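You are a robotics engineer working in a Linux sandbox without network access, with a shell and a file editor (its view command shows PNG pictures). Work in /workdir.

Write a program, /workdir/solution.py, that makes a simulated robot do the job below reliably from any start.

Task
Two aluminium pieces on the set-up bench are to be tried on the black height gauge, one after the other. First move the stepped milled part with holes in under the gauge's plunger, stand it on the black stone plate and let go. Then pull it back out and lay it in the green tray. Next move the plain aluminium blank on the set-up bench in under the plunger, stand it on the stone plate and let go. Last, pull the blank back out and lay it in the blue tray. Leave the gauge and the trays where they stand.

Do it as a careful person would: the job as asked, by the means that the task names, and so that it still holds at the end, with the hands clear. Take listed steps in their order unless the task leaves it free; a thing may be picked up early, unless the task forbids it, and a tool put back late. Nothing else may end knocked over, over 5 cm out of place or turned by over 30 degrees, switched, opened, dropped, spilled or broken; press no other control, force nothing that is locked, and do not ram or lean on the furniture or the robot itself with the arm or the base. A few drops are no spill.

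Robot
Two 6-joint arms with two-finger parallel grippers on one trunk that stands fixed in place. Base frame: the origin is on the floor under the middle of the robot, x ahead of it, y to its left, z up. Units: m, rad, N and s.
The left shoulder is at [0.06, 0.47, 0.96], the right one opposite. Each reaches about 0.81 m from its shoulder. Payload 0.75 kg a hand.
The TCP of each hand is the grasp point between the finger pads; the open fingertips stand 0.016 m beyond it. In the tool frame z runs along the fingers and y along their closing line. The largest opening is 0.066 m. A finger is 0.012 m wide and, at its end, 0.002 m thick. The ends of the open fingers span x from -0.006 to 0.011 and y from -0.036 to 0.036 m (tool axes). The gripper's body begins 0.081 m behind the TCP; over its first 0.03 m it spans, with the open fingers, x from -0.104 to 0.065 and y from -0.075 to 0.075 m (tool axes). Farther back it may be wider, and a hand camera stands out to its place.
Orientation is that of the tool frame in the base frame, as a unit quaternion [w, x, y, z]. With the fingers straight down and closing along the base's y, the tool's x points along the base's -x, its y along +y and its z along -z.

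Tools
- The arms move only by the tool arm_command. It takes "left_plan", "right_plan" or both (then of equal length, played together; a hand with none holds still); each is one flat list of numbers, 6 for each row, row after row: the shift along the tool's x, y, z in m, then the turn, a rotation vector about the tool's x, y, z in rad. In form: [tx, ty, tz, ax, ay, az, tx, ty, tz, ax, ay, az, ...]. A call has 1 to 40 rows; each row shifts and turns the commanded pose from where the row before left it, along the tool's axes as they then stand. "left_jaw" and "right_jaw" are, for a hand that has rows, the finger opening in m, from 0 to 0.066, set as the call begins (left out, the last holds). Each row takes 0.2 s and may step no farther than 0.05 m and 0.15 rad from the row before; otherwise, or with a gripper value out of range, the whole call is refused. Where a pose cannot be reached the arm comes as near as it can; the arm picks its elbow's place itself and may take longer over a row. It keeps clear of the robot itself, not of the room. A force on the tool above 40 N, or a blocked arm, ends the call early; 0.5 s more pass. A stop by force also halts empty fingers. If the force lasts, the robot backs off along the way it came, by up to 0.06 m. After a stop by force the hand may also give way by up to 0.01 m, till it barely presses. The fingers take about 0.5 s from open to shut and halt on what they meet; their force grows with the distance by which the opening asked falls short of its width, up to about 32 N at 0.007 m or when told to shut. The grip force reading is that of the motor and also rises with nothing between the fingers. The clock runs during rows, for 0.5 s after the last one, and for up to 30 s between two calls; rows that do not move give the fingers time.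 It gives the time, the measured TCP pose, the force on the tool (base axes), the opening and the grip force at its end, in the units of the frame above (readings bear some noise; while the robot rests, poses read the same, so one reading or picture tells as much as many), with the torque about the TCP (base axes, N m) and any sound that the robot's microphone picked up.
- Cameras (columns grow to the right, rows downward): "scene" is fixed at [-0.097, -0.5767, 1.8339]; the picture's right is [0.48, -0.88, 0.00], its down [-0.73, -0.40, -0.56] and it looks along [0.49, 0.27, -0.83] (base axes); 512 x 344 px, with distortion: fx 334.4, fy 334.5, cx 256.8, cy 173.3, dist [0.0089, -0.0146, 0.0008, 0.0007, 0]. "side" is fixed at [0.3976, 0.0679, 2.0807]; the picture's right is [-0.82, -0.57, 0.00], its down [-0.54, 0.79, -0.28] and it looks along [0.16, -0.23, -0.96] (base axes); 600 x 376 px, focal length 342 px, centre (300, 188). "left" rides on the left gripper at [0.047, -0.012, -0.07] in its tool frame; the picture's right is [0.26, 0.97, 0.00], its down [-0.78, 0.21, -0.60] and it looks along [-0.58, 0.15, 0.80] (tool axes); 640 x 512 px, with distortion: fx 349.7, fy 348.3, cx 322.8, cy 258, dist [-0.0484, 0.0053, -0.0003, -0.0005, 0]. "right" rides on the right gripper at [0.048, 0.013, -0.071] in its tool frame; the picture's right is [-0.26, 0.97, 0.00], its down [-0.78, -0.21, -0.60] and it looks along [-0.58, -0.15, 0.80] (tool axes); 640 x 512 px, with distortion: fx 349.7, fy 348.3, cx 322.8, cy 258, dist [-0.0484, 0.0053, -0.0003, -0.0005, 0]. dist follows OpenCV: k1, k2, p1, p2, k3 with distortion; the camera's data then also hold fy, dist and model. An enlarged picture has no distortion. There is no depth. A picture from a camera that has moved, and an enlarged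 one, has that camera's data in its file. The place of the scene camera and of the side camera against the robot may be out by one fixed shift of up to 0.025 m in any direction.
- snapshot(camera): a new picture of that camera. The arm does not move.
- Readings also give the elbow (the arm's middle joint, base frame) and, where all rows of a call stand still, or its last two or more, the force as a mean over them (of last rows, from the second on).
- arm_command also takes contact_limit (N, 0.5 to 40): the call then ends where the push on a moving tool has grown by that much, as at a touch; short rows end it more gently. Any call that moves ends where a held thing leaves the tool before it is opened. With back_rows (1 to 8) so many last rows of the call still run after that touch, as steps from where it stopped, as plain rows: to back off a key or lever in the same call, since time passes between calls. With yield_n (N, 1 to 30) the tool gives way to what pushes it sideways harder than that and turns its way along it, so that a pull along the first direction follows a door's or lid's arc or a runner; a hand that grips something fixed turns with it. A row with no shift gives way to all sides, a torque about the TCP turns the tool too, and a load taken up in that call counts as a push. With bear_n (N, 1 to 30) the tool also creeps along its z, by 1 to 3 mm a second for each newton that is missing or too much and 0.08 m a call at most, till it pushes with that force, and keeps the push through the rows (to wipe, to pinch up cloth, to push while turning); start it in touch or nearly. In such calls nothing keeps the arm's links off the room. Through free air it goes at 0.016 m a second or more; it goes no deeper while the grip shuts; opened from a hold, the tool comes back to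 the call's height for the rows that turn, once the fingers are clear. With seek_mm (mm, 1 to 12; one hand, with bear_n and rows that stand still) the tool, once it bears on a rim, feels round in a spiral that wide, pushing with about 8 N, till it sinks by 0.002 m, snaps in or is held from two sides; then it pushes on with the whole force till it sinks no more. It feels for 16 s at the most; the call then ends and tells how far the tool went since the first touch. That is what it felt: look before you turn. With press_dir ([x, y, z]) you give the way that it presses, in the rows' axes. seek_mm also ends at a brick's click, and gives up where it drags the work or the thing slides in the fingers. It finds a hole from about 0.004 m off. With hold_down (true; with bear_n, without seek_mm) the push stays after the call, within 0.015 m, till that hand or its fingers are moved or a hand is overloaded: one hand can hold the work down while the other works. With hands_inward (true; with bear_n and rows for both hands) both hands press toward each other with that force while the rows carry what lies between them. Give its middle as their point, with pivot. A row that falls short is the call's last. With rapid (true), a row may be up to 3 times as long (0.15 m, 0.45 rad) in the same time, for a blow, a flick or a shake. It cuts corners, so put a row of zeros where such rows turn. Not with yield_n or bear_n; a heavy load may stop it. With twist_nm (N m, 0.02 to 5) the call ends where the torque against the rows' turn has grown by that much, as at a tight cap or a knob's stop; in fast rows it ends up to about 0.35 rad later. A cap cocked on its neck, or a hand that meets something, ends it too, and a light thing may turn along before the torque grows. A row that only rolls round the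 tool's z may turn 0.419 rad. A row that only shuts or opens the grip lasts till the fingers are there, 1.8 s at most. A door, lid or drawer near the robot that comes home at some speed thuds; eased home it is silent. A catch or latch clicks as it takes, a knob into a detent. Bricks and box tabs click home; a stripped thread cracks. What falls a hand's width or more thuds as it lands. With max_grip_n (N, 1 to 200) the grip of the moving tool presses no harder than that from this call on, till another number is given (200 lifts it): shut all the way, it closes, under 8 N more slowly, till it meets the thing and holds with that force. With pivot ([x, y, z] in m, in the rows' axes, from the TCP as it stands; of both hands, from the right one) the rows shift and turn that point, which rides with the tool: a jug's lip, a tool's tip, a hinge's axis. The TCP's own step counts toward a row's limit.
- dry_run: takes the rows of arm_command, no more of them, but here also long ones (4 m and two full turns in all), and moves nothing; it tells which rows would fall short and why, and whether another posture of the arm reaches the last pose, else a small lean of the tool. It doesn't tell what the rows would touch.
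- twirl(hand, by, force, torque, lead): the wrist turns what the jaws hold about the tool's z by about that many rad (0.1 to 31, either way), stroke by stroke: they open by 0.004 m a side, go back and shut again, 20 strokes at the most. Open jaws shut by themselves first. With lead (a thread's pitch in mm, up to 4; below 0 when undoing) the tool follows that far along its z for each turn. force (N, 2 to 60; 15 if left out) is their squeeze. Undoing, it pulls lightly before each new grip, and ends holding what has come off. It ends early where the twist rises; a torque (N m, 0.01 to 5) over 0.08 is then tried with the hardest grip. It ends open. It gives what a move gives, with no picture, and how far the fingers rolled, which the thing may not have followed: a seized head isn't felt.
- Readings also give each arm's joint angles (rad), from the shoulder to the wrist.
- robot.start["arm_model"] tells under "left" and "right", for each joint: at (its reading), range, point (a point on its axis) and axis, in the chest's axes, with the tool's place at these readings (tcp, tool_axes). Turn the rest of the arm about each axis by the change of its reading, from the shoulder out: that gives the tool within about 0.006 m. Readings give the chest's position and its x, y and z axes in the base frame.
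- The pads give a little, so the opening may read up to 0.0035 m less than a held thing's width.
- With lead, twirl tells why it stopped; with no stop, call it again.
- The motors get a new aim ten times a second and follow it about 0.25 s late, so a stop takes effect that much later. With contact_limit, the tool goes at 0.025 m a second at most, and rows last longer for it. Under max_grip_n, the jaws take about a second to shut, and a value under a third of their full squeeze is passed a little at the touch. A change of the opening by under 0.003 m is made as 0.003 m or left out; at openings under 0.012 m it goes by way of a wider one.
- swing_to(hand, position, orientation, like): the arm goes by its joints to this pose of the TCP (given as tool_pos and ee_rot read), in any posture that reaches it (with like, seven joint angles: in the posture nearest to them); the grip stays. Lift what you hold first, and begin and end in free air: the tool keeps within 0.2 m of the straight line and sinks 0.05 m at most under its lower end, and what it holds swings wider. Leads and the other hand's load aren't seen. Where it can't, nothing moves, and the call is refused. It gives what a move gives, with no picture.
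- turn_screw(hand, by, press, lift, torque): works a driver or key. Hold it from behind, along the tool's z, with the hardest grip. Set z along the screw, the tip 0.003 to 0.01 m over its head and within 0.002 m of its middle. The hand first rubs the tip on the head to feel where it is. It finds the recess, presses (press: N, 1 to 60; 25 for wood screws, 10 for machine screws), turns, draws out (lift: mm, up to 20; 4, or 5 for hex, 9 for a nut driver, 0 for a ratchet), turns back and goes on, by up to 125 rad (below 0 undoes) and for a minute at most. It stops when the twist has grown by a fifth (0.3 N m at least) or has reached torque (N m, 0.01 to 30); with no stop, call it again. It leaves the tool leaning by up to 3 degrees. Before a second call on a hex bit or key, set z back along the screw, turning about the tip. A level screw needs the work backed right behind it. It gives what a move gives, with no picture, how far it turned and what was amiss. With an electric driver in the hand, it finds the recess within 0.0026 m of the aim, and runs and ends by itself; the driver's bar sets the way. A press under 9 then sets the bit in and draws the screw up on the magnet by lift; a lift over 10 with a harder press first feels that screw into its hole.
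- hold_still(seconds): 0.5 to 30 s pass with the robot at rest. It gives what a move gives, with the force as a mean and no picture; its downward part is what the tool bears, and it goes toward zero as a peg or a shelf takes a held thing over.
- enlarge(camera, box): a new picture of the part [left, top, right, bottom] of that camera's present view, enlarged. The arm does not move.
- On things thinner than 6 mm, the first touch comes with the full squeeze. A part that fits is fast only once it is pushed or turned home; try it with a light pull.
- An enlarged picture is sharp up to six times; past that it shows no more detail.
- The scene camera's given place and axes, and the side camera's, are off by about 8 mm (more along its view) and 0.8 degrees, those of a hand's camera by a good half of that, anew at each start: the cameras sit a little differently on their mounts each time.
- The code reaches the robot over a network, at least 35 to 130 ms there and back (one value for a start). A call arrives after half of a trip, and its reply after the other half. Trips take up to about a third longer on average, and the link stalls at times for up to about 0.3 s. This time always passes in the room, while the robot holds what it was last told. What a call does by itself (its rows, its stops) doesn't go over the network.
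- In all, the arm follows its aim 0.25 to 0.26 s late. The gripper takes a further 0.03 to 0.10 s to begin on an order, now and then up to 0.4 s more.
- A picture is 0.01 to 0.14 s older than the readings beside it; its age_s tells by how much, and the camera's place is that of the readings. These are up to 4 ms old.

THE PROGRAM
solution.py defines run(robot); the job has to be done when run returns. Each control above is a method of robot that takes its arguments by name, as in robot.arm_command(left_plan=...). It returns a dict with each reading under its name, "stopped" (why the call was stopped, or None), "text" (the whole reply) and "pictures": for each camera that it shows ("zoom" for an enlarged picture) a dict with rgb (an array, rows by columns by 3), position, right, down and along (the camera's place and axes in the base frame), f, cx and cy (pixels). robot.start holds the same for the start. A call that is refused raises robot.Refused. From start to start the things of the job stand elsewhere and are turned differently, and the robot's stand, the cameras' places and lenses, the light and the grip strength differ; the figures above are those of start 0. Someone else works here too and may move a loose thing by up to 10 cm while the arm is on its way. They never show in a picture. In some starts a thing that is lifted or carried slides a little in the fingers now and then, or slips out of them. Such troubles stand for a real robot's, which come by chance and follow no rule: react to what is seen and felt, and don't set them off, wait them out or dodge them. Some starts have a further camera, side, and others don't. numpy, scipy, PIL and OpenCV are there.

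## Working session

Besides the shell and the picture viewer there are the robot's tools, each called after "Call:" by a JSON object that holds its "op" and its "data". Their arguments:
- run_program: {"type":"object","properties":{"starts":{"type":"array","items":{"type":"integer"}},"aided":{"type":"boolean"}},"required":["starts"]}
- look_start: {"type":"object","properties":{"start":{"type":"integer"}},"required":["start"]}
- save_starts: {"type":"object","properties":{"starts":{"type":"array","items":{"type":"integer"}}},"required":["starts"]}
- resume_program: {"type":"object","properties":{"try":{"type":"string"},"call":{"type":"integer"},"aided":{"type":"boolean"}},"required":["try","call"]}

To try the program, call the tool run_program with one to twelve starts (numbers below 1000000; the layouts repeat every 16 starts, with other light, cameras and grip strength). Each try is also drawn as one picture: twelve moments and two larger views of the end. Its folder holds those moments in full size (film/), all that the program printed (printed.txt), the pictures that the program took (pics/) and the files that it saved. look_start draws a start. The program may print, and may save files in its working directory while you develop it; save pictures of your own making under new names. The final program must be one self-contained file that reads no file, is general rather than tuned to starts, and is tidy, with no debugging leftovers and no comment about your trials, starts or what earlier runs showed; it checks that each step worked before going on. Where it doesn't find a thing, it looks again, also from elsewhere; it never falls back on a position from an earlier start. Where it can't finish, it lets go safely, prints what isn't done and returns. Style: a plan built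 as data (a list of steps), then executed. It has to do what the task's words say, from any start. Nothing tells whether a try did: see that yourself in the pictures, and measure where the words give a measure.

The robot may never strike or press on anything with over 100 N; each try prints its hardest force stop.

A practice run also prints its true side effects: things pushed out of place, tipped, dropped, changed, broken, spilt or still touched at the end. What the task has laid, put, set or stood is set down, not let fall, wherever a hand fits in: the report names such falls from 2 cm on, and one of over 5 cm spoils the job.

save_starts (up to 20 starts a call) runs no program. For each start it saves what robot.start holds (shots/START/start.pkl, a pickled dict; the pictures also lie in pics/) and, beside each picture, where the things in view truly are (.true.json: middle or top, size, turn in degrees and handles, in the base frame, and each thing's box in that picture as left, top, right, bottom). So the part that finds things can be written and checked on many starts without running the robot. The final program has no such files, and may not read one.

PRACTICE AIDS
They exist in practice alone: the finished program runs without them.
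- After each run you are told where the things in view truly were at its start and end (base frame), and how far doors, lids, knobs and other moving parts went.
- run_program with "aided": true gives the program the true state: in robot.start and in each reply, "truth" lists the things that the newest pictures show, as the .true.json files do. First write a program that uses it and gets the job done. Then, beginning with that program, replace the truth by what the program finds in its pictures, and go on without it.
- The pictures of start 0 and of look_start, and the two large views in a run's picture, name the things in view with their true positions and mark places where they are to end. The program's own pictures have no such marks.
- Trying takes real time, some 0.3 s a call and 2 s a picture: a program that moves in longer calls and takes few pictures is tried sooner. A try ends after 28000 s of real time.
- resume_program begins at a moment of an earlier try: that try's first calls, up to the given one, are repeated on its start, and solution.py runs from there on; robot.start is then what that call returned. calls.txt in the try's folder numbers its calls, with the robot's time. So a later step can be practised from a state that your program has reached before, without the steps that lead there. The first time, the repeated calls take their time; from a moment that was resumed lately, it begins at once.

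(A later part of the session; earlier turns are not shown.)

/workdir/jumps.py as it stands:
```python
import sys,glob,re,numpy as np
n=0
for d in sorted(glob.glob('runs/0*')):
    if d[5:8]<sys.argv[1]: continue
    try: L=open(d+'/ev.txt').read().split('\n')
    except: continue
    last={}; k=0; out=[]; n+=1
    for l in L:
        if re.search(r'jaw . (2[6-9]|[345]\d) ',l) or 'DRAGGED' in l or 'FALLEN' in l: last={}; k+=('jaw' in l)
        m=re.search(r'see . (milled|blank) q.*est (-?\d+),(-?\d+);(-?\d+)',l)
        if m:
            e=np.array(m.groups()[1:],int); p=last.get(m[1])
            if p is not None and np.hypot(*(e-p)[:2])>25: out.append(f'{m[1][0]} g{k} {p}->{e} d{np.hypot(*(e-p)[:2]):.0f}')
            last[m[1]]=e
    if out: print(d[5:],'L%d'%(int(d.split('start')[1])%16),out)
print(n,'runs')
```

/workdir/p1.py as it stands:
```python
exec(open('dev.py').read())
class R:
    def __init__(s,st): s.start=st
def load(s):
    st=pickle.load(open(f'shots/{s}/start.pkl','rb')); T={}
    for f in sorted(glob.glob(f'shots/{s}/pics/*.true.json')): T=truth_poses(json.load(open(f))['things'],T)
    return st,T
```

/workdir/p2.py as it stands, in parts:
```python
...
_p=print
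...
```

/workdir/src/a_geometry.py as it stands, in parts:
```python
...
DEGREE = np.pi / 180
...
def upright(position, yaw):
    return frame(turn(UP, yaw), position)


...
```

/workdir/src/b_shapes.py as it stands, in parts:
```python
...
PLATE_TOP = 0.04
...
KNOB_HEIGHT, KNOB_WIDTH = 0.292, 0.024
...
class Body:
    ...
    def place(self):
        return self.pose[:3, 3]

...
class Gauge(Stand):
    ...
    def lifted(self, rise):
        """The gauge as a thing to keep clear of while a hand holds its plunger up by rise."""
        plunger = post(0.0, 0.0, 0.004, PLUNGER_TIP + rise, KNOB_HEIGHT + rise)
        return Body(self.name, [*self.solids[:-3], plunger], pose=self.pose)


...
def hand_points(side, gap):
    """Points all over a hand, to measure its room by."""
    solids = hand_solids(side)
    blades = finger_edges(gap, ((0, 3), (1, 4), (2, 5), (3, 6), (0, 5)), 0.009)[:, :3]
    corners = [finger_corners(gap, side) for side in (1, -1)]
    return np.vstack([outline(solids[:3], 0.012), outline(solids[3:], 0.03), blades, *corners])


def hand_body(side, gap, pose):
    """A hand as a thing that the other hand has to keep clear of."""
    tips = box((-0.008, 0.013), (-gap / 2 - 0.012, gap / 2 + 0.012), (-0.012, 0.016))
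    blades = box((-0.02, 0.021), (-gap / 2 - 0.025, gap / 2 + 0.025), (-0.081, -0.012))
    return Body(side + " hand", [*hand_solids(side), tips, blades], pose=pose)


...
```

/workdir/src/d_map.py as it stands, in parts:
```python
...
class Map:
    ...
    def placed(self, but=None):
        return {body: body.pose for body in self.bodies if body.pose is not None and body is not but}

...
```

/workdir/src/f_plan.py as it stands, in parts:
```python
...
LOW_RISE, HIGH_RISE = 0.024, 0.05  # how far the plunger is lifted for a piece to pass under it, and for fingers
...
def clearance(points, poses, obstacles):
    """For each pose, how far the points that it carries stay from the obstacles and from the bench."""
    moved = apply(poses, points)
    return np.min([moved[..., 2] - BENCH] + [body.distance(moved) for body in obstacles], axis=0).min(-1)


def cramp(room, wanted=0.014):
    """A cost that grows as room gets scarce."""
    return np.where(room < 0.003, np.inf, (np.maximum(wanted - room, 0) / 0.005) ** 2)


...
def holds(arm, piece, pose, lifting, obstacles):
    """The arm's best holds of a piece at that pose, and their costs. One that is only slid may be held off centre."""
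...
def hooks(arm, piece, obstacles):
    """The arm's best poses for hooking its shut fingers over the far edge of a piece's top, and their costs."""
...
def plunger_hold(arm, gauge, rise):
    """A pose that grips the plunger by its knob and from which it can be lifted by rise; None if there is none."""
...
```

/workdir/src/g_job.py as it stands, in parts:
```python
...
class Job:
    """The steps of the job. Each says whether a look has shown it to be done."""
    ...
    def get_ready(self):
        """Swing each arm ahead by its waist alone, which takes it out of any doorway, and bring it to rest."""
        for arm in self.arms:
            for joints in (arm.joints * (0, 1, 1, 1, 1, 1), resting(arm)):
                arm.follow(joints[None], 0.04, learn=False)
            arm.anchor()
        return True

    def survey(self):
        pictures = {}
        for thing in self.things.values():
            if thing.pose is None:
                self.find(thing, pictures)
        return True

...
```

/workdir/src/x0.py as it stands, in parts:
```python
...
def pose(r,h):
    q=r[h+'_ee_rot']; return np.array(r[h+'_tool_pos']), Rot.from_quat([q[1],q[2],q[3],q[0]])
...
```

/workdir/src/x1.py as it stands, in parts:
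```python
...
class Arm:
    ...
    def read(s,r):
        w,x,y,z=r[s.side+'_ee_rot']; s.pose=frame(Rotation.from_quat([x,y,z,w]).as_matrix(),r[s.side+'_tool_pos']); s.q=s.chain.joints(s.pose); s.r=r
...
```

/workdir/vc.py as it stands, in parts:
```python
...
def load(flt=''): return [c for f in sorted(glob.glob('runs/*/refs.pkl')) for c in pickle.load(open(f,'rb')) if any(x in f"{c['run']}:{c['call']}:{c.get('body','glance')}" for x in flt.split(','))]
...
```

```bash
cd /workdir
cat > p16.py <<'E'
# p16.py LAYOUT... : per yaw, spots (of 16) with no grip / with neither grip nor hook
exec(open('p2.py').read().split("if __name__")[0])
YS=(-30,-15,0,15,30,45,60,75,90)
for L in map(int,sys.argv[1:]):
    st,T=load(L); J=Job(R(st)); J.get_ready(); J.survey(); g=J.gauge
    hold=plunger_hold(J.left,g,HIGH_RISE); s=f'L{L:2d} ({g.place[0]*1e3:.0f},{g.place[1]*1e3:4.0f})'+('H' if hold is not None else ' ')
    for name in ('milled part','blank'):
        p=J.things[name]; old=p.pose; ob=list(J.map.placed(but=p)); s+=' |'
        ways=[(a,ob) for a in J.arms]+[(J.right,[g.lifted(HIGH_RISE),hand_body('left',KNOB_WIDTH,hold)])] if hold is not None else [(a,ob) for a in J.arms]
        for w in YS:
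            ng=nn=0
            for x in (-25,-8,8,25):
                for y in (-15,5,25,45):
                    p.pose=g.pose@upright((x/1e3,y/1e3,PLATE_TOP),w*DEGREE); ok=False
                    for a,o in ways:
                        gr,c=holds(a,p,p.pose,False,o)
                        if len(c) and (c+cramp(clearance(hand_points(a.side,p.width),p.pose@gr,o))).min()<25: ok=True; break
                    if not ok:
                        ng+=1; nn+=not any(hooks(a,p,ob)[1].min(initial=99)<25 for a in J.arms)
            s+=f' {ng:2d}/{nn:<2d}'
        p.pose=old
    _p(s,flush=True)
E
(timeout 570 python3 p16.py 6 7 12 5 0 13 > o1.txt 2>&1 & timeout 570 python3 p16.py 8 9 3 15 1 2 > o2.txt 2>&1; wait); echo "yaws -30 -15 0 15 30 45 60 75 90"; cat o1.txt o2.txt | head -30
```

```text
yaws -30 -15 0 15 30 45 60 75 90
L 6 (670,  77)H |  4/1   3/2   1/1   3/2   7/4  10/4   8/4   6/4   6/4  |  2/1   0/0   0/0   1/1   5/4   7/4  10/6  13/7  15/7 
L 7 (638, 125)H |  4/4   3/2   1/1   3/3   4/4   9/9  10/8   7/5   6/4  |  2/2   0/0   1/1   1/1   2/2   5/5  11/9  10/7  12/6 
L12 (588,  75)H |  3/3   2/2   0/0   2/2   1/1   1/1   2/2   3/3   3/3  |  2/2   0/0   1/1   0/0   0/0   0/0   0/0   1/1   2/2 
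L 5 (569, -25)H |  3/0   1/0   0/0   0/0   0/0   1/0   1/0   0/0   0/0  |  2/1   0/0   0/0   0/0   0/0   0/0   0/0   0/0   0/0 
L 0 (632,-175)  |  4/4   2/2   1/0   3/2   3/2   4/2   3/2   2/1   2/1  |  2/2   0/0   1/1   1/1   2/2   1/1   1/0   1/0   2/0 
L13 (620, -38)  |  4/3   2/2   1/0   3/2   4/2   4/2   3/2   3/2   2/2  |  2/2   0/0   0/0   1/1   2/2   1/1   1/0   1/0   1/0 
L 8 (648,  75)H |  4/2   3/2   1/1   3/3   5/3   6/4   6/4   5/4   6/4  |  2/1   0/0   0/0   1/1   2/1   3/2   4/3   5/3  11/7 
L 9 (654,  75)H |  4/2   3/2   1/1   3/3   6/4   6/3   7/4   5/4   6/4  |  2/1   0/0   0/0   1/1   3/2   4/3   6/4   9/5  12/7 
L 3 (620,  34)H |  3/0   2/0   0/0   1/0   1/0   1/0   1/0   2/0   4/3  |  2/1   0/0   0/0   0/0   0/0   0/0   0/0   1/1   3/3 
L15 (620, -31)H |  3/2   1/1   0/0   0/0   0/0   1/1   1/1   2/1   1/1  |  2/2   0/0   0/0   0/0   0/0   0/0   0/0   0/0   0/0 
L 1 (620, -68)  |  4/2   2/2   1/0   3/2   4/3   4/2   3/2   2/2   2/2  |  2/2   0/0   0/0   1/1   2/2   1/1   1/0   1/0   2/0 
L 2 (620,   7)H |  3/1   2/1   0/0   0/0   0/0   1/0   1/0   2/0   2/2  |  2/1   0/0   0/0   0/0   0/0   0/0   0/0   0/0   1/1 
```

```bash
cd /workdir && ls && wc -l src/* && cat mk.sh && cat all16.sh && cat ed.py
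```

```text
all16.sh
an1.py
an2.py
an3.py
an4.py
an5.py
blind.py
cal.pkl
cl.py
dev.py
drop.py
ed.py
ev.py
evs.sh
f1.py
f2.py
f3.py
f4.py
f5.py
f6.py
f7.py
fresh.py
jumps.py
kin.py
m2.py
meas.py
mk.sh
mkx.py
mv.py
o1.txt
o2.txt
old
old2
old3
oldcases.py
p1.py
p10.py
p11.py
p12.py
p13.py
p14.py
p15.py
p16.py
p2.py
p3.py
p4.py
p5.py
p6.py
p7.py
p8.py
p9.py
pf.py
pics
pv.py
rake.py
replay.py
runs
shots
show.py
solution.py
src
start0
summ.py
surv.py
t1.py
t10.py
t11.py
t12.py
t2.py
t3.py
t4.py
t5.py
t6.py
t7.py
t8.py
t9.py
v
v1.py
vc.py
vd.py
vf.py
vg.py
vh.py
vk.py
vl.py
vm.py
vo.py
vp.py
vq.py
vr.py
vs.py
vt.py
vu.py
x.py
x.txt
x2.txt
   151 src/a_geometry.py
   254 src/b_shapes.py
   248 src/c_vision.py
   175 src/d_map.py
    16 src/e1.py
    24 src/e2.py
   191 src/e_arm.py
   344 src/f_plan.py
   606 src/g_job.py
    55 src/x0.py
    81 src/x1.py
    95 src/x2.py
   113 src/z_dev.py
  2353 total
#!/bin/sh
# ./mk.sh [final] | ./mk.sh until N | ./mk.sh resume RUN STEP [UNTIL]
cd /workdir; cat src/[a-w]_*.py > solution.py; [ "$1" = final ] || cat src/z_dev.py >> solution.py
[ "$1" = until ] && echo "_UNTIL=$2" >> solution.py
[ "$1" = resume ] && { d=$(ls -d /workdir/runs/$2*); echo "_RESUME=('$d',$3); _UNTIL=${4:-99}" >> solution.py; python3 -c "import pickle;print('call',pickle.load(open('$d/states.pkl','rb'))[$3][0])"; }
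[ -f extra.py ] && [ "$1" != final ] && cat extra.py >> solution.py
python3 -c "import ast;ast.parse(open('solution.py').read())"; wc -l solution.py
(python3 p2.py 0 1 2 3 4 5 6 7 > o1.txt 2>&1 & python3 p2.py 8 9 10 11 12 13 14 15 > o2.txt 2>&1; wait); cat o1.txt o2.txt | sed -E 's/ d-?[0-9]+\/-?[0-9]+ h/ h/g; s/ b[0-9]+//g; s/ h0//g; s/ e[0-9.\/]+ p[0-9.]+//g; s/(C[lr] c[0-9]+( h-?[0-9]+)?) \([^)]*\)/\1/g; s/ m1[0-9][a-zH]+//g' | paste - - | sed -E 's/\s+/ /g' | cut -c1-230 | head -20
def sub(f,a,b,n=1):
    s=open(f).read(); assert s.count(a)>=1,(f,a); s=s.replace(a,b) if n==0 else s.replace(a,b,n); open(f,'w').write(s)
def between(f,a,b,new):
    s=open(f).read(); i=s.index(a); j=s.index(b,i) if b else len(s); open(f,'w').write(s[:i]+new+s[j:])
A,B,C,M,E_,F,G,Z=['src/'+n+'.py' for n in 'a_geometry b_shapes c_vision d_map e_arm f_plan g_job z_dev'.split()]
```

```bash
cd /workdir && cat src/f_plan*
```

```text
# --------------------------------------------------------------------------
# Choosing grips and ways
# --------------------------------------------------------------------------

STAND_OFF = 0.075  # how far back along its fingers a hand begins an approach
LOOKOUT = 0.048  # how far back it takes its last look
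HOOK_DEPTH = 0.016  # how far it comes down to hook a piece
LOW_RISE, HIGH_RISE = 0.024, 0.05  # how far the plunger is lifted for a piece to pass under it, and for fingers
LIFT, SLIDE, DRAG = "lift", "slide", "drag"

# hold is the tool's pose in the piece's frame, width is the opening that this takes, way holds the tool's poses from
# there on, goal is where the piece ends, and rise is how high the left hand holds the plunger meanwhile.
Motion = namedtuple("Motion", "cost arm manner hold width way goal rise", defaults=(np.inf, *[None] * 6, 0.0))


def clearance(points, poses, obstacles):
    """For each pose, how far the points that it carries stay from the obstacles and from the bench."""
    moved = apply(poses, points)
    return np.min([moved[..., 2] - BENCH] + [body.distance(moved) for body in obstacles], axis=0).min(-1)


def cramp(room, wanted=0.014):
    """A cost that grows as room gets scarce."""
    return np.where(room < 0.003, np.inf, (np.maximum(wanted - room, 0) / 0.005) ** 2)


def least(things, costs, count):
    """At most that many of the things, those of least finite cost, and their costs."""
    best = np.argsort(costs)[:min(np.isfinite(costs).sum(), count)]
    return things[best], costs[best]


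def cheapest(costs, surcharge):
    """The least total of a cost and its surcharge, and its index; surcharges are worked out only as needed."""
    order = least(np.arange(len(costs)), costs, 8000)[0]
    best = np.inf, 0
    for first in range(0, len(order), 200):
        batch = order[first:first + 200]
        if costs[batch[0]] >= best[0]:
            break
        totals = costs[batch] + surcharge(batch)
        best = min(best, (totals.min(), batch[totals.argmin()]))
    return best


def pad_pose(point, heading, dip):
    """The tool's pose that has the fingers touch at the point."""
    return tool_pose(point, heading, dip) @ inverse(PAD)


def squared(hold):
    """A hold of a piece once the shutting fingers have turned the piece square to them."""
    pad = (hold @ PAD)[..., :3, 3]
    return upright(pad, -wrapped(bearing(hold[..., 1]), np.pi / 2)) @ shifted(hold, -pad)


def leaving_effort(arm, poses):
    """The effort of drawing the hand back along its fingers from the poses; its last part need not be exact."""
    return 0.3 * arm.effort(backed(poses, 0.025)) + 0.2 * arm.effort(backed(poses, STAND_OFF), least_bend=0.3)


def approach_effort(arm, poses, load=0.0):
    return arm.effort(poses, load) + leaving_effort(arm, poses)


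def approach_room(arm, poses, obstacles):
    return np.min([clearance(arm.points, backed(poses, way), obstacles) for way in (0.0, 0.035, STAND_OFF)], axis=0)


def passing_room(points, starts, ends, obstacles):
    """How far the points stay from the obstacles on each of the straight ways from the starts to the ends."""
    return np.min([clearance(points, partway(starts, ends, share), obstacles) for share in span(0, 1, 0.25)], axis=0)


def holds(arm, piece, pose, lifting, obstacles):
    """The arm's best holds of a piece at that pose, and their costs. One that is only slid may be held off centre."""
    quarters = (0, 1, 2, 3) if piece.length < OPEN - 0.009 else (0, 2)
    skews, exact = span(-15, 15, 7.5), not lifting and pose[2, 3] > BENCH + PLATE_TOP / 2
    dips = (20, 25, 30, 35, 40, 45, 50, 57, 65, 73, 81, 88) if lifting else span(16, 46, 2.5)
    quarter, skew, dip, back = combinations(quarters, skews, dips, span(0.0, 0.033, 0.0055))
    across = quarter % 2 == 1
    points = UP * (piece.height - 0.011) - back[:, None] * level(quarter * np.pi / 2)
    grips = pad_pose(points, quarter * np.pi / 2 + skew * DEGREE, dip * DEGREE)
    costs = (skew / 9) ** 2 + across + (back / (0.007 if lifting else 0.022)) ** 2 + ((dip - 55) / 50) ** 2
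    costs += approach_effort(arm, pose @ grips, piece.mass * lifting) + 10 * exact * (skew != 0)
    costs[(back > np.where(across, piece.width, piece.length) / 2 - 0.005) | (across & (skew != 0))] = np.inf
    grips, costs = least(grips, costs, 400)
    return least(grips, costs + cramp(approach_room(arm, pose @ grips, obstacles)), 90)


def plan_motion(arm, piece, pose, routes, route_costs, lifting, obstacles):
    """The arm's best Motion to bring a piece from pose along one of the routes, which are rows of its poses.

    A lifted piece may land a bit tilted.
    """
    grips, grip_costs = holds(arm, piece, pose, lifting, obstacles)
    routes = np.concatenate([routes, routes @ upright(np.zeros(3), np.pi)])
    tilts = np.array([0.0, -5.0, 5.0, -10.0, 10.0] if lifting else [0.0])
    tilted = squared(grips) @ (PAD @ frame(turn(LEFT, tilts * DEGREE)) @ inverse(PAD))[:, None]
    ways = routes[:, None, None] @ tilted[:, :, None]
    yawing = wrapped(bearing(routes[:, -1, :, 0]) - bearing(pose[:, 0]))
    first = arm.joints_for(pose @ grips)
    changes = arm.joints_for(ways) - first[:, None]
    rolling, raising = np.abs(changes[..., 3::2]).max((-1, -2)), np.maximum(-changes[..., -1, 1], 0) * lifting
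    costs = np.tile(route_costs, 2)[:, None, None] + (tilts[:, None] / 7) ** 2 + grip_costs
    costs += arm.effort(ways, piece.mass * (lifting or routes.shape[1] > 1)).max(-1)
    costs += np.minimum(arm.overstrain(first, piece.mass) / 0.2, raising / 0.015) ** 2
    costs += (yawing[:, None, None] ** 2 + (rolling / 1.5) ** 4) * (0.2 if lifting else 2.0)
    across = np.abs(grips[:, 1, 1]) < 0.7
    if routes.shape[1] > 1:
        costs[..., across] = np.inf
    ways, shut = ways.reshape(-1, *routes.shape[1:]), hand_points(arm.side, piece.width)
    skirt = piece.raised[piece.raised[:, 2] == piece.raised[:, 2].min()]

    def surcharge(batch):
        way, grip = ways[batch], grips[batch % len(grips)]
        rooms = [approach_room(arm, way[:, -1], obstacles), clearance(shut, way, obstacles).min(1)]
        for share in () if lifting else (0.0, 0.35, 0.7):
            passing = partway(pose @ grip, way[:, 0], share)
            rooms.append(clearance(shut, passing, obstacles))
            rooms.append(clearance(skirt, passing @ inverse(squared(grip)), obstacles) + 0.014 * (1 - share))
        return leaving_effort(arm, way[:, -1]) + cramp(np.min(rooms, axis=0))

    cost, best = cheapest(costs.ravel(), surcharge)
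    if np.isinf(cost):
        return Motion()
    route, _, grip = np.unravel_index(best, costs.shape)
    width = piece.length if across[grip] else piece.width
    return Motion(cost, arm, LIFT if lifting else SLIDE, grips[grip], width, ways[best], routes[route, -1])


def over_middle(piece, poses):
    """The tool's poses, moved on their level to above the middle of the piece."""
    return shifted(poses, (piece.place - poses[..., :3, 3]) * (1, 1, 0))


def hooks(arm, piece, obstacles):
    """The arm's best poses for hooking its shut fingers over the far edge of a piece's top, and their costs."""
    aside, swing, dip, roll = combinations(span(-0.012, 0.012, 0.006), span(-40, 40, 8), span(26, 61, 5),
                                           span(-165, 180, 15))
    heading = bearing(piece.place - arm.chain.shoulder) + swing * DEGREE - piece.yaw
    way, start = level(heading), aside[:, None] * level(heading + np.pi / 2) + UP * piece.height
    runs = ((piece.length / 2, piece.width / 2) - start[:, :2] * np.sign(way[:, :2])) / (np.abs(way[:, :2]) + 1e-9)
    squareness = np.abs(way[np.arange(len(way)), runs.argmin(1)])
    attitudes = tool_pose(np.zeros(3), heading, dip * DEGREE) @ frame(turn(UP, roll * DEGREE))
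    slope = apply(attitudes, finger_edges(0.0, ((0, 3), (1, 4), (2, 5)), 1.0)[:, 3:6])[..., 2].min(1) / 0.058
    tips = start + way * (runs.min(1, keepdims=True) + 0.012) - np.outer(0.012 * slope, UP)
    poses = piece.pose @ shifted(attitudes, tips) @ inverse(FINGERTIP)
    costs = (aside / 0.009) ** 2 + (roll / 100) ** 2 + ((slope - 0.6) / 0.2) ** 2 + (1 - squareness) / 0.08
    costs[(slope < 0.22) | (np.ptp(runs, axis=1) < 0.006)] = np.inf
    poses, costs = least(poses, costs + approach_effort(arm, poses), 3000)
    shut = hand_points(arm.side, 0.0)
    poses, costs = least(poses, costs + cramp(clearance(shut, poses, obstacles), 0.0), 500)
    above = shifted(poses, UP * HOOK_DEPTH)
    lookout, stand_off = (backed(over_middle(piece, above), way) for way in (LOOKOUT, STAND_OFF))
    rooms = [passing_room(arm.points, stand_off, lookout, [*obstacles, piece]),
             passing_room(shut, lookout, above, obstacles), passing_room(shut, above, poses, obstacles)]
    return least(poses, costs + cramp(np.min(rooms, axis=0)), 90)


def plan_drag(arm, piece, goals, goal_costs, obstacles):
    """The arm's best Motion to hook a piece and draw it back to one of the goals, without turning it."""
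    starts, costs = hooks(arm, piece, obstacles)
    grips, shut = inverse(piece.pose) @ starts, hand_points(arm.side, 0.0)
    ends = goals @ grips
    askew = wrapped(bearing(piece.place - goals[..., :3, 3]) - bearing(starts[..., 2]))
    costs = goal_costs[:, None] + costs + arm.effort(ends) + np.where(np.abs(askew) < 0.8, (askew / 0.25) ** 2, np.inf)
    ends = ends.reshape(-1, 4, 4)

    def surcharge(batch):
        start, end = starts[batch % len(starts)], ends[batch]
        above = shifted(end, UP * HOOK_DEPTH)
        away = backed(above, STAND_OFF)
        rooms = [passing_room(shut, start, end, obstacles), passing_room(shut, above, away, obstacles)]
        return cramp(np.min([*rooms, clearance(arm.points, away, obstacles)], axis=0))

    cost, best = cheapest(costs.ravel(), surcharge)
    if np.isinf(cost):
        return Motion()
    goal, grip = divmod(best, len(grips))
    return Motion(cost, arm, DRAG, shifted(grips[grip], UP * HOOK_DEPTH), 0.0, ends[best, None], goals[goal, 0])


def loose_holds(arm, piece, obstacles):
    """The arm's best holds of a fallen piece, across any two of its faces and from any side; their costs and widths."""
    grips, costs, widths = [], [], []
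    for solid in np.unique([piece.solids[0], block(piece.width, piece.length, 0.0, piece.height)], axis=0):
        for axis in np.flatnonzero((solid[3:6] > 0.01) & (2 * solid[3:6] < OPEN - 0.009)):
            steps, room = span(-0.015, 0.015, 0.005), np.maximum(solid[3:6] - 0.007, 0.0) * (np.arange(3) != axis)
            pads = np.column_stack(combinations(steps, steps, steps)) + piece.middle
            pads = np.unique(np.clip(pads, solid[:3] - room, solid[:3] + room), axis=0)
            square = np.roll(np.eye(3), axis - 1, axis=0)
            attitudes = np.array([square, square @ turn(UP, np.pi)])[:, None] @ turn(LEFT, span(0, 350, 10) * DEGREE)
            grips.append((frame(attitudes, pads[:, None, None]) @ inverse(PAD)).reshape(-1, 4, 4))
            levers = np.linalg.norm(np.delete(pads - piece.middle, axis, axis=1), axis=1)
            costs.append(np.repeat((levers * piece.mass / 0.0025) ** 2, 72))
            widths.append(np.full(72 * len(pads), 2 * solid[3 + axis]))
    grips, costs, widths = map(np.concatenate, (grips, costs, widths))
    poses = piece.pose @ grips
    costs += approach_effort(arm, poses, piece.mass) + np.where(poses[:, 2, 2] < -0.2, 0.0, np.inf)
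    order, costs = least(np.arange(len(grips)), costs, 900)
    for width in np.unique(widths):
        alike = widths[order] == width
        fingers = apply(grips[order[alike]], hand_points(arm.side, width + 0.008))
        costs[alike] += cramp(distance_to(piece.solids, fingers).min(1), 0.0)
    order, costs = least(order, costs + cramp(approach_room(arm, poses[order], obstacles)), 120)
    return grips[order], costs, widths[order]


def plan_righting(arm, piece, goals, goal_costs, obstacles):
    """The arm's best Motion to lift a fallen piece and turn it to one of the goals."""
    grips, grip_costs, widths = loose_holds(arm, piece, obstacles)
    ends = goals[:, None] @ grips
    rolling = np.abs(arm.joints_for(ends) - arm.joints_for(piece.pose @ grips))[..., 3::2].max(-1)
    costs = goal_costs[:, None] + grip_costs + arm.effort(ends, piece.mass) + (rolling / 1.5) ** 2
    costs[ends[..., 2, 2] > -0.3] = np.inf
    ends = ends.reshape(-1, 4, 4)

    def surcharge(batch):
        start, end = piece.pose @ grips[batch % len(grips)], ends[batch]
        passing = [arm.effort(shifted(partway(start, end, share), UP * 0.07)) for share in span(0.0, 0.9, 0.1)]
        return np.max(passing, axis=0) + leaving_effort(arm, end) + cramp(approach_room(arm, end, obstacles))

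    cost, best = cheapest(costs.ravel(), surcharge)
    if np.isinf(cost):
        return Motion()
    goal, grip = divmod(best, len(grips))
    return Motion(cost, arm, LIFT, grips[grip], widths[grip], ends[best, None], goals[goal])


def best_of(motions):
    return min(motions, key=lambda motion: motion.cost, default=Motion())


def tipping_routes(piece, pose, goals, costs, gauge):
    """Routes from pose to the goals on which a piece lifts the plunger by itself, and their costs."""
    leans, beyond, lifts = np.transpose([(0, -15, 0), *piece.tipping, (0, 1000 * piece.width / 2, 0)])
    pivots = frame(position=-np.outer(np.sign(leans), LEFT) * piece.solids[0, 4])
    route, mirror = frame(turn(AHEAD, -leans * DEGREE)) @ pivots, np.diag([1.0, -1.0, 1.0, 1.0])
    route[:, 1, 3] += beyond / 1000 - apply(route, (0.0, piece.width / 2, piece.height))[:, 1]
    route[:, 2, 3] += lifts / 1000
    route[0, 0, 3] = -piece.length / 2 - 0.01
    routes = np.concatenate([goals @ route, goals @ mirror @ route @ mirror])
    firsts = routes[:, 0, :3, 3]
    lead_in = shifted(pose, np.array([0.3, 0.6])[:, None, None] * (firsts - pose[:3, 3]))
    room = clearance(piece.raised, lead_in, [gauge]).min(0)
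    costs = np.tile(costs, 2) + cramp(room, 0.01) + (np.linalg.norm(firsts - pose[:3, 3], axis=1) / 0.05) ** 2
    return least(routes, costs, 60)


def free_goals(piece, goals, costs, obstacles):
    """The best of the goals where the piece has room to stand, as routes of one pose, and their costs."""
    return least(goals[:, None], costs + cramp(clearance(piece.raised, goals, obstacles)), 300)


def carrying_way(arm, piece, hold, start, end, obstacles):
    """Joints from above start to above end that keep the hand and its piece low but clear; None if there are none.

    The way bows toward the robot to pass what is tall, and dips the hand to keep the wrist from straightening.
    Where the load is too much for the shoulder, the elbow does the lifting.
    """
    points = np.vstack([arm.points, hand_points(arm.side, piece.width), apply(inverse(hold), piece.points)])
    points, first = np.unique(points, axis=0), arm.joints_for(start)
    lifts, line = span(0.012, 0.08, 0.004), straight(start, end, 0.012)
    steps = np.arange(len(line))
    middle = np.sin(steps / steps[-1] * np.pi).clip(0) ** 0.6
    lean = min(first[1], arm.joints_for(end)[1]) if arm.overstrain(first, piece.mass) else -np.pi
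    best = np.inf, None
    for extra, bow, dip in sorted((20 * bow + dip / 15, bow, dip) for bow in span(0, 0.1, 0.02) for dip in (0, 9, 18)):
        if extra >= best[0]:
            break
        way = shifted(line @ frame(turn(LEFT, dip * DEGREE * middle)), -np.outer(middle, AHEAD * bow))
        joints = arm.chain.leant(arm.joints_for(shifted(way[:, None], np.outer(lifts, UP))), lean)
        poses = arm.pose_at(joints)
        room = np.minimum(clearance(points, poses, obstacles), 0.019)
        lowest = (room >= room.max(1, keepdims=True) - 0.002).argmax(1)
        chosen = steps, (lowest - 2 * (np.abs(steps[:, None] - steps) - 1).clip(0)).max(1)
        cost = extra + cramp(room[chosen].min(), 0.017) + 0.5 * arm.effort(poses[chosen], piece.mass).mean()
        if cost < best[0]:
            best = cost, joints[chosen]
    return best[1]


def drawn_back(arm, joints):
    """Joints that have the hand steeper, higher and nearer the shoulder."""
    pose = arm.pose_at(joints)
    position = pose[:3, 3] + UP * 0.06 - 0.08 * level(joints[0])
    heading = joints[0] + 0.6 * wrapped(bearing(pose[:, 1]) - np.pi / 2 - joints[0])
    return arm.joints_for(tool_pose(position, heading, 60 * DEGREE), least_bend=0.5)


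def drawn_in(arm, joints):
    """Joints that have the hand nearer the shoulder, and no higher."""
    return arm.joints_for(shifted(arm.pose_at(joints), -0.08 * level(joints[0])))


def resting(arm):
    return arm.chain.joints(tool_pose(arm.chain.shoulder + (0.3, 0.0, 0.15), 0.0, 75 * DEGREE))


def leg(arm, start, end):
    """Joints from start to end, with the hand going straight where the arm can do that smoothly."""
    joints = arm.joints_for(straight(arm.pose_at(start), arm.pose_at(end), 0.01))
    smooth = np.abs(np.diff(joints, axis=0)).max() < 0.25 and joints[:, 4].min() > arm.LOW[4]
    return joints if smooth else np.linspace(start, end, 30)


def travelling_way(arm, goal, obstacles):
    """Joints on a way to the goal for an empty hand, with as few detours as leave room enough."""
    leave, enter = drawn_back(arm, arm.joints), drawn_back(arm, goal)
    wanted = min(0.028, clearance(arm.points, arm.pose_at(np.array([arm.joints, goal])), obstacles).min() - 0.003)
    best = -np.inf, None
    for stops in ([], [leave], [enter], [leave, enter], [leave, drawn_back(arm, leave), drawn_back(arm, enter), enter],
                  [drawn_in(arm, arm.joints), drawn_in(arm, goal)], [leave, resting(arm), enter]):
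        route = np.vstack([leg(arm, start, end) for start, end in zip([arm.joints, *stops], [*stops, goal])])
        room = clearance(arm.points, arm.pose_at(route), obstacles).min()
        if room >= wanted:
            return route
        best = max(best, (room, route), key=lambda way: way[0])
    if best[0] < min(0.008, wanted - 0.002):
        raise Setback(f"there is no free way for the {arm.side} hand")
    return best[1]


def viewpoint(arm, point, distance, obstacles):
    """Joints from which the hand's camera has the point in plain view, about that far ahead of the fingers."""
    swing, dip, extra = combinations((0, -12, 12, -25, 25), span(35, 75, 5), span(0.0, 0.15, 0.025))
    poses = tool_pose(point, bearing(point - arm.chain.shoulder) + swing * DEGREE, dip * DEGREE)
    poses = poses @ frame(position=np.outer(distance + extra, (0.22, 0.0, -1.0)))
    costs = arm.effort(poses) + (swing / 25) ** 2 + ((dip - 60) / 15) ** 2 + extra / 0.04
    cost, best = cheapest(costs, lambda batch: cramp(clearance(arm.points, poses[batch], obstacles), 0.035))
    return arm.joints_for(poses[best]) if np.isfinite(cost) else None


def plunger_hold(arm, gauge, rise):
    """A pose that grips the plunger by its knob and from which it can be lifted by rise; None if there is none."""
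    heading, dip = combinations(span(-60, 60, 4), span(2, 38, 4))
    poses = backed(pad_pose(gauge.place + UP * KNOB_HEIGHT, heading * DEGREE, dip * DEGREE), -0.002)
    ends = np.array([poses, shifted(poses, UP * rise)])
    costs = approach_effort(arm, ends).mean(0) + (dip / 40) ** 2
    cost, best = cheapest(costs, lambda batch: cramp(approach_room(arm, ends[:, batch], [gauge]).min(0), 0.018))
    return poses[best] if np.isfinite(cost) else None
```

```bash
cd /workdir && sed -n 1,330p src/g_job.py
```

```text
# --------------------------------------------------------------------------
# The job
# --------------------------------------------------------------------------

PLATE_YAWS = span(-67.5, 105, 7.5) * DEGREE
TIPPING_COST = 15.0  # tipping a piece in under the plunger is for where the left hand cannot lift that
FETCHING_COST = 10.0  # lifting the plunger high is for a piece that has got behind it
DRAGGING_COST = 20.0  # dragging a piece is for where no good grip reaches it
TILES = np.column_stack(combinations(WORK_MIDDLE[0], span(-0.8, 0.6, 0.2), BENCH))  # spots that a search looks at


class Job:
    """The steps of the job. Each says whether a look has shown it to be done."""

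    def __init__(self, robot):
        self.gauge = Gauge()
        self.trays = blue, green = Tray("blue tray", 2), Tray("green tray", 1)
        self.things = {thing.name: thing for thing in (blue, self.gauge, green, milled_part(), blank())}
        self.map = Map(list(self.things.values()))
        self.cameras = [FixedCamera(robot, name, self.map) for name in ("scene", "side")
                        if name in robot.start["pictures"]]
        self.arms = self.right, self.left = [Arm(robot, side, self.map) for side in ("right", "left")]
        self.acquainted = set()
        self.rise = 0.0  # how high the left hand holds the plunger

    # Steps

    def get_ready(self):
        """Swing each arm ahead by its waist alone, which takes it out of any doorway, and bring it to rest."""
        for arm in self.arms:
            for joints in (arm.joints * (0, 1, 1, 1, 1, 1), resting(arm)):
                arm.follow(joints[None], 0.04, learn=False)
            arm.anchor()
        return True

    def survey(self):
        pictures = {}
        for thing in self.things.values():
            if thing.pose is None:
                self.find(thing, pictures)
        return True

    def stand_on_plate(self, piece, tray):
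        """Stand the piece before the plunger, turned so that it can be slid in and pulled out again."""
        self.get_bearings(self.right)
        goals = self.plunger_goals(piece, tray)
        starts = self.gauge.pose @ upright((-0.05, -0.042, PLATE_TOP), PLATE_YAWS)
        costs = np.minimum([self.helped_slide(piece, start, goals, LOW_RISE).cost for start in starts], 60.0)
        if costs.min() > TIPPING_COST:
            costs = np.minimum(costs, [self.tipped_entry(piece, start, goals).cost for start in starts])
        self.carry(piece, lambda: self.plate_goals(piece, self.right, costs))
        return self.stands_on(piece, self.gauge)

    def slide_under(self, piece, tray):
        """Slide the piece in while the left hand holds the plunger up; where that cannot be done, tip it in."""
        def plan():
            goals = self.plunger_goals(piece, tray)
            helped = self.helped_slide(piece, piece.pose, goals, LOW_RISE)
            return best_of([helped, self.tipped_entry(piece, piece.pose, goals)])

        arm = self.right
        if not self.is_under_plunger(piece):
            if not (self.stands_on(piece, self.gauge) and plan().cost < 45 or self.stand_on_plate(piece, tray)):
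                return False
            arm = self.move(piece, plan).arm or arm
        self.look_at(arm, piece)
        return self.is_under_plunger(piece)

    def pull_out(self, piece, tray):
        """Slide the piece out, if possible toward the arm that is to carry it on."""
        def plan():
            for user in (carrier, self.other(carrier)):
                goals = self.unblocked(piece, *self.plate_goals(piece, user))
                motion = self.best_motion(piece, piece.pose, goals, False)
                if motion.cost < 25:
                    return motion
            return best_of(self.detours(piece))

        arm = carrier = self.carrier(tray)
        if not self.is_clear_of_plunger(piece):
            arm = self.move(piece, plan).arm or arm
        self.look_at(arm, piece)
        return self.is_clear_of_plunger(piece)

    def lay(self, piece, tray):
        """Carry the piece to the tray; from where no one arm can do that, by way of the plate."""
        if not (self.is_clear_of_plunger(piece) or self.pull_out(piece, tray)):
            return False
        self.look_at(self.carrier(tray), tray, 0.22)
        direct = self.best_motion(piece, piece.pose, self.tray_goals(piece, tray))
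        if direct.arm is None and not self.stands_on(piece, self.gauge):
            self.carry(piece, lambda: self.plate_goals(piece, self.carrier(tray)))
        self.carry(piece, lambda: self.tray_goals(piece, tray))
        self.look_at(self.carrier(tray), tray, 0.22)
        return self.stands_on(piece, tray)

    def stand_clear(self):
        for arm in self.arms:
            self.rest(arm)
        return True

    # Where the pieces are, and where they may go

    @staticmethod
    def stands_on(piece, stand):
        if isinstance(stand, Tray):
            return stand.margin(apply(piece.pose, piece.points)).min() > 0.0
        return stand.margin(piece.place) > 0.004

    def is_under_plunger(self, piece):
        return piece.gap_to(self.gauge.place, piece.pose) < -0.005

    def is_clear_of_plunger(self, piece):
        return piece.gap_to(self.gauge.place, piece.pose) > 0.008

    def nearest_arm(self, body):
        return min(self.arms, key=lambda arm: arm.distance(body.place))

    def other(self, arm):
        return self.left if arm is self.right else self.right

    def carrier(self, tray):
        """The arm that takes a piece from the gauge to the tray."""
        return self.nearest_arm(tray if self.left.distance(self.gauge.place) < 0.8 else self.gauge)

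    def plunger_goals(self, piece, tray):
        """Poses of the piece under the plunger, best if central and if it is easy to pull out again."""
        yaw, short = combinations(span(-60, 85, 5) * DEGREE, span(0.0, piece.length / 2 - 0.012, 0.006))
        goals = self.gauge.pose @ upright(UP * PLATE_TOP - short[:, None] * level(yaw), yaw)
        pulls = [holds(self.carrier(tray), piece, goal, False, [self.gauge])[1].min(initial=np.inf) for goal in goals]
        return least(goals[:, None], pulls + (short / 0.01) ** 2, len(goals))

    def plate_goals(self, piece, arm, yaw_costs=np.zeros(len(PLATE_YAWS))):
        """Poses on the plate that are clear of the plunger, toward the arm's side."""
        x, y, turns = combinations(span(-0.06, -0.02, 0.008), span(-0.05, 0.06, 0.008), range(len(PLATE_YAWS)))
        goals = self.gauge.pose @ upright(np.c_[x, y, np.full(len(x), PLATE_TOP)], PLATE_YAWS[turns])
        places = goals[:, :3, 3]
        beyond = arm.distance(places) - min(arm.distance(self.gauge.place) - 0.06, 0.71)
        costs = (np.maximum(0.028 - self.gauge.margin(places), 0) / 0.009) ** 2 + (beyond / 0.02) ** 2
        return free_goals(piece, goals, costs + yaw_costs[turns], self.map.placed(but=piece))

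    def tray_goals(self, piece, tray):
        x, y, yaws = combinations(span(-0.075, 0.075, 0.025), span(-0.066, 0.066, 0.022), span(0, 165, 15) * DEGREE)
        goals = tray.pose @ upright(np.c_[x, y, np.full(len(x), TRAY_FLOOR)], yaws)
        return free_goals(piece, goals, (x ** 2 + y ** 2) / 0.05 ** 2, self.map.placed(but=piece))

    def handy_goals(self, piece, arm, turns):
        """Poses close to the piece's, on its level, that point better at the arm or are at an easier distance."""
        def awkwardness(poses):
            swing = wrapped(bearing(poses[..., 0]) - bearing(poses[..., :3, 3] - arm.chain.shoulder), np.pi)
            return (swing / 0.44) ** 2 + ((arm.distance(poses[..., :3, 3]) - 0.63 + 0.04 * np.abs(swing)) / 0.04) ** 2

        x, y, yaws = combinations(span(-0.08, 0.08, 0.02), span(-0.08, 0.08, 0.02), turns)
        goals = piece.pose @ upright(np.c_[x, y, np.zeros(len(x))], yaws)
        places = goals[:, :3, 3]
        costs = awkwardness(goals) + (x ** 2 + y ** 2) / 0.08 ** 2
        usable = self.map.is_level(places, 0.018) & (self.map.floor(places) == self.map.floor(piece.place))
        costs[~usable | (costs > awkwardness(piece.pose) - 0.3)] = np.inf
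        return self.unblocked(piece, *free_goals(piece, goals, costs, self.map.placed(but=piece)))

    def unblocked(self, piece, routes, costs):
        """Those of the goals that the piece can get to without meeting a plunger that hangs beside it."""
        if self.is_under_plunger(piece) or len(routes) == 0:
            return routes, costs
        changes = difference(routes[:, 0], piece.pose)
        changes[:, 5] = wrapped(changes[:, 5], np.pi)
        gaps = [piece.gap_to(self.gauge.place, nudged(piece.pose, share * changes)) for share in span(0.0, 1.0, 0.05)]
        room = np.min(gaps, axis=0) - min(gaps[0][0] - 0.004, 0.004)
        return least(routes, costs + cramp(room, 0.008), len(routes))

    def righting_goals(self, piece):
        """Poses in the nearest tray, tipped on an edge: best those from which the piece comes to stand."""
        tray = min(self.trays, key=lambda tray: np.linalg.norm(tray.place - piece.place))
        angles = np.outer((1, -1), (0, 15, 30, 42, 90, 105, 138, 150, 165, 180)).ravel() * DEGREE
        attitudes = frame(np.vstack([turn(AHEAD, angles), turn(LEFT, angles)])) @ frame(position=-piece.middle)
        attitudes = shifted(attitudes, -np.outer(apply(attitudes, piece.points)[..., 2].min(1), UP))
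        x, y, yaws = combinations((-0.045, 0.0, 0.045), (-0.04, 0.04), span(0, 165, 15) * DEGREE)
        spots = tray.pose @ upright(np.c_[x, y, np.full(len(x), TRAY_FLOOR)], yaws)
        goals = (spots[:, None] @ attitudes).reshape(-1, 4, 4)
        goals = np.concatenate([goals, goals @ upright(np.zeros(3), np.pi)])
        leans = piece.lean(goals) / DEGREE
        others = [body for body in self.map.placed(but=piece) if body is not tray]
        costs = np.where(leans < 45, (leans / 20) ** 2, 40 + leans / 5)
        return goals, costs + cramp(clearance(piece.points, shifted(goals, UP * 0.03), others), 0.03)

    def helped_slide(self, piece, pose, goals, rise):
        """The right hand's best Motion on the plate while the left hand holds the plunger up by rise."""
        hold = self.left.pose if self.left.held else plunger_hold(self.left, self.gauge, rise)
        if hold is None or self.gauge.margin(pose[:3, 3]) < 0.0:
            return Motion()
        obstacles = [self.gauge.lifted(rise), hand_body("left", KNOB_WIDTH, hold)]
        return plan_motion(self.right, piece, pose, *goals, False, obstacles)._replace(rise=rise)

    def tipped_entry(self, piece, pose, goals):
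        """The best Motion in under the plunger for one hand alone."""
        routes, costs = tipping_routes(piece, pose, *goals, self.gauge)
        others = self.map.placed(but=piece)
        return plan_motion(self.nearest_arm(self.gauge), piece, pose, routes, costs + TIPPING_COST, False, others)

    def best_motion(self, piece, pose, goals, lifting=True):
        """The best Motion of either arm from pose to one of the goals. A lifted piece has to have a free way."""
        others = self.map.placed(but=piece)
        motions = [plan_motion(arm, piece, pose, *goals, lifting, others) for arm in self.arms]
        for motion in sorted(motions, key=lambda motion: motion.cost):
            if motion.manner != LIFT or carrying_way(motion.arm, piece, squared(motion.hold), pose @ motion.hold,
                                                     motion.way[-1], others) is not None:
                return motion
        return Motion()

    def detours(self, piece):
        """Motions that make a piece handier for one arm or the other. In a tray, which would go along, none slides."""
        goals, costs = self.plate_goals(piece, self.right)
        motions = [self.helped_slide(piece, piece.pose, (goals, costs + FETCHING_COST), HIGH_RISE)]
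        for user in (arm for arm in self.arms if arm.distance(piece.place) < 0.92):
            goals = self.handy_goals(piece, user, span(-90, 75, 15) * DEGREE)
            motions.append(self.best_motion(piece, piece.pose, goals))
            if not any(self.stands_on(piece, tray) for tray in self.trays):
                motions.append(self.best_motion(piece, piece.pose, goals, False))
                goals, costs = self.handy_goals(piece, user, 0.0)
                motions.append(best_of(plan_drag(arm, piece, goals, costs + DRAGGING_COST, self.map.placed(but=piece))
                                       for arm in self.arms))
        return [motion for motion in motions if motion.arm]

    # Looking

    def fixed_fits(self, body, tiles, pictures):
        """Seek the body on each tile with the fixed cameras; what looks like it is judged in a picture of its own."""
        for camera in self.cameras:
            for tile in tiles:
                key = camera, tile[1]
                if key not in pictures:
                    pictures[key] = camera.enlarged(tile, 0.2)
                fit = pictures[key] and self.map.search(camera.view(pictures[key]), body, tile, 0.14)
                if fit and merit(fit, body) > SEEN:
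                    picture = camera.enlarged(apply(fit.placed[body], body.middle), max(body.radius + 0.04, 0.15))
                    yield picture and self.map.search(camera.view(picture), body, fit.placed[body][:3, 3], 0.03)

    def hand_fits(self, body, tiles):
        """Seek the body on each tile with the hand that is nearer to it."""
        for tile in tiles:
            arm = min(self.arms, key=lambda arm: arm.distance(tile))
            joints = viewpoint(arm, tile, 0.25 + body.radius, self.obstacles(arm))
            if joints is not None:
                self.travel(arm, joints)
                yield self.map.search(arm.view(), body, tile, 0.16)

    def find(self, body, pictures=None):
        """Search the whole bench for a body, with the fixed cameras and, where they leave doubt, with the hands."""
        def tiles():
            guesses = [best.placed[body]] if best else [body.pose, *self.map.placed().values()]
            near = next((pose[:3, 3] for pose in guesses if pose is not None), TILES.mean(0))
            return sorted(TILES, key=lambda tile: np.linalg.norm(tile - near))

        def weigh(fits, enough):
            nonlocal best, score
            for fit in filter(None, fits):
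                if merit(fit, body) > score:
                    best, score = fit, merit(fit, body)
                if score > enough:
                    return

        self.stand_clear()
        self.map.misses[body] += [] if body.pose is None else [body.place]
        best, score = None, SEEN + 0.04
        weigh(self.fixed_fits(body, tiles(), {} if pictures is None else pictures), max(body.sure, CERTAIN))
        if score < SURE:
            weigh(self.hand_fits(body, tiles()), SURE)
        if best is None:
            self.map.misses[body].clear()
            raise Setback(f"the {body.name} is not to be found")
        self.map.adopt(best, body)
        if isinstance(body, Piece):
            self.map.loosen(body, body.doubt(0.015, 0.1))

    def find_fallen(self, piece):
        """Find a piece that may lie any way up near its place, by what all the cameras show of it together."""
        self.stand_clear()
        pictures = {camera: camera.enlarged(piece.place, 0.14) for camera in self.cameras}
        looks = [self.map.look(camera.view(picture), piece) for camera, picture in pictures.items() if picture]
        arm = self.nearest_arm(piece)
        for arm, distance in ((self.other(arm), 0.22), (arm, 0.22), (arm, 0.15)):
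            joints = viewpoint(arm, piece.place + UP * 0.02, distance, self.obstacles(arm))
            if joints is not None:
                self.get_bearings(arm)
                self.travel(arm, joints)
                looks.append(self.map.look(self.hand_view(arm), piece))
        if not (looks and self.map.search_fallen(looks, piece, 0.1)):
            self.find(piece)
        piece.fallen = False

    def hand_view(self, arm):
        view = arm.view()
        view.screens = {hand: hand.pose for hand in self.busy_hands(arm)}
        return view

    def glance(self, arm):
        """Where a hand has brought a piece near the gauge, let the gauge show where that hand is."""
        if self.gauge.margin(arm.pose[:3, 3]) > -0.04:
            fit = self.map.fit(self.hand_view(arm), {self.gauge: self.gauge.pose})
            if fit.overall - fit.strain > SURE:
                self.map.learn(fit)

    def look_at(self, arm, body, distance=0.14):
        """Have the arm's camera see a body: close up, then from farther off, then where a search finds it."""
        self.get_bearings(arm)
        if isinstance(body, Piece):
            self.map.loosen(body, body.doubt(0.004, 0.03), keep=1.0)
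        for attempt in range(6):
            if attempt == 2 and isinstance(body, Piece):
                self.find_fallen(body)
                if body.is_tilted:
                    raise Setback(f"the {body.name} has fallen over")
            elif attempt in (2, 4):
                self.find(body)
            point = body.place + UP * (PLUNGER_TIP if body is self.gauge else 0.02)
            joints = viewpoint(arm, point, distance + 0.07 * (attempt % 2), self.obstacles(arm))
            if joints is None:
                raise Setback(f"the {body.name} is out of the {arm.side} hand's sight")
            self.travel(arm, joints)
            if self.map.sight(self.hand_view(arm), body, 0.12):
                return
        raise Setback(f"the {body.name} is not where it seemed to be")

    def get_bearings(self, arm):
        """Before an arm first goes near anything, it looks at the gauge to learn how far its readings are off."""
        if arm not in self.acquainted:
            self.acquainted.add(arm)
            self.look_at(arm, self.gauge, 0.25)
```

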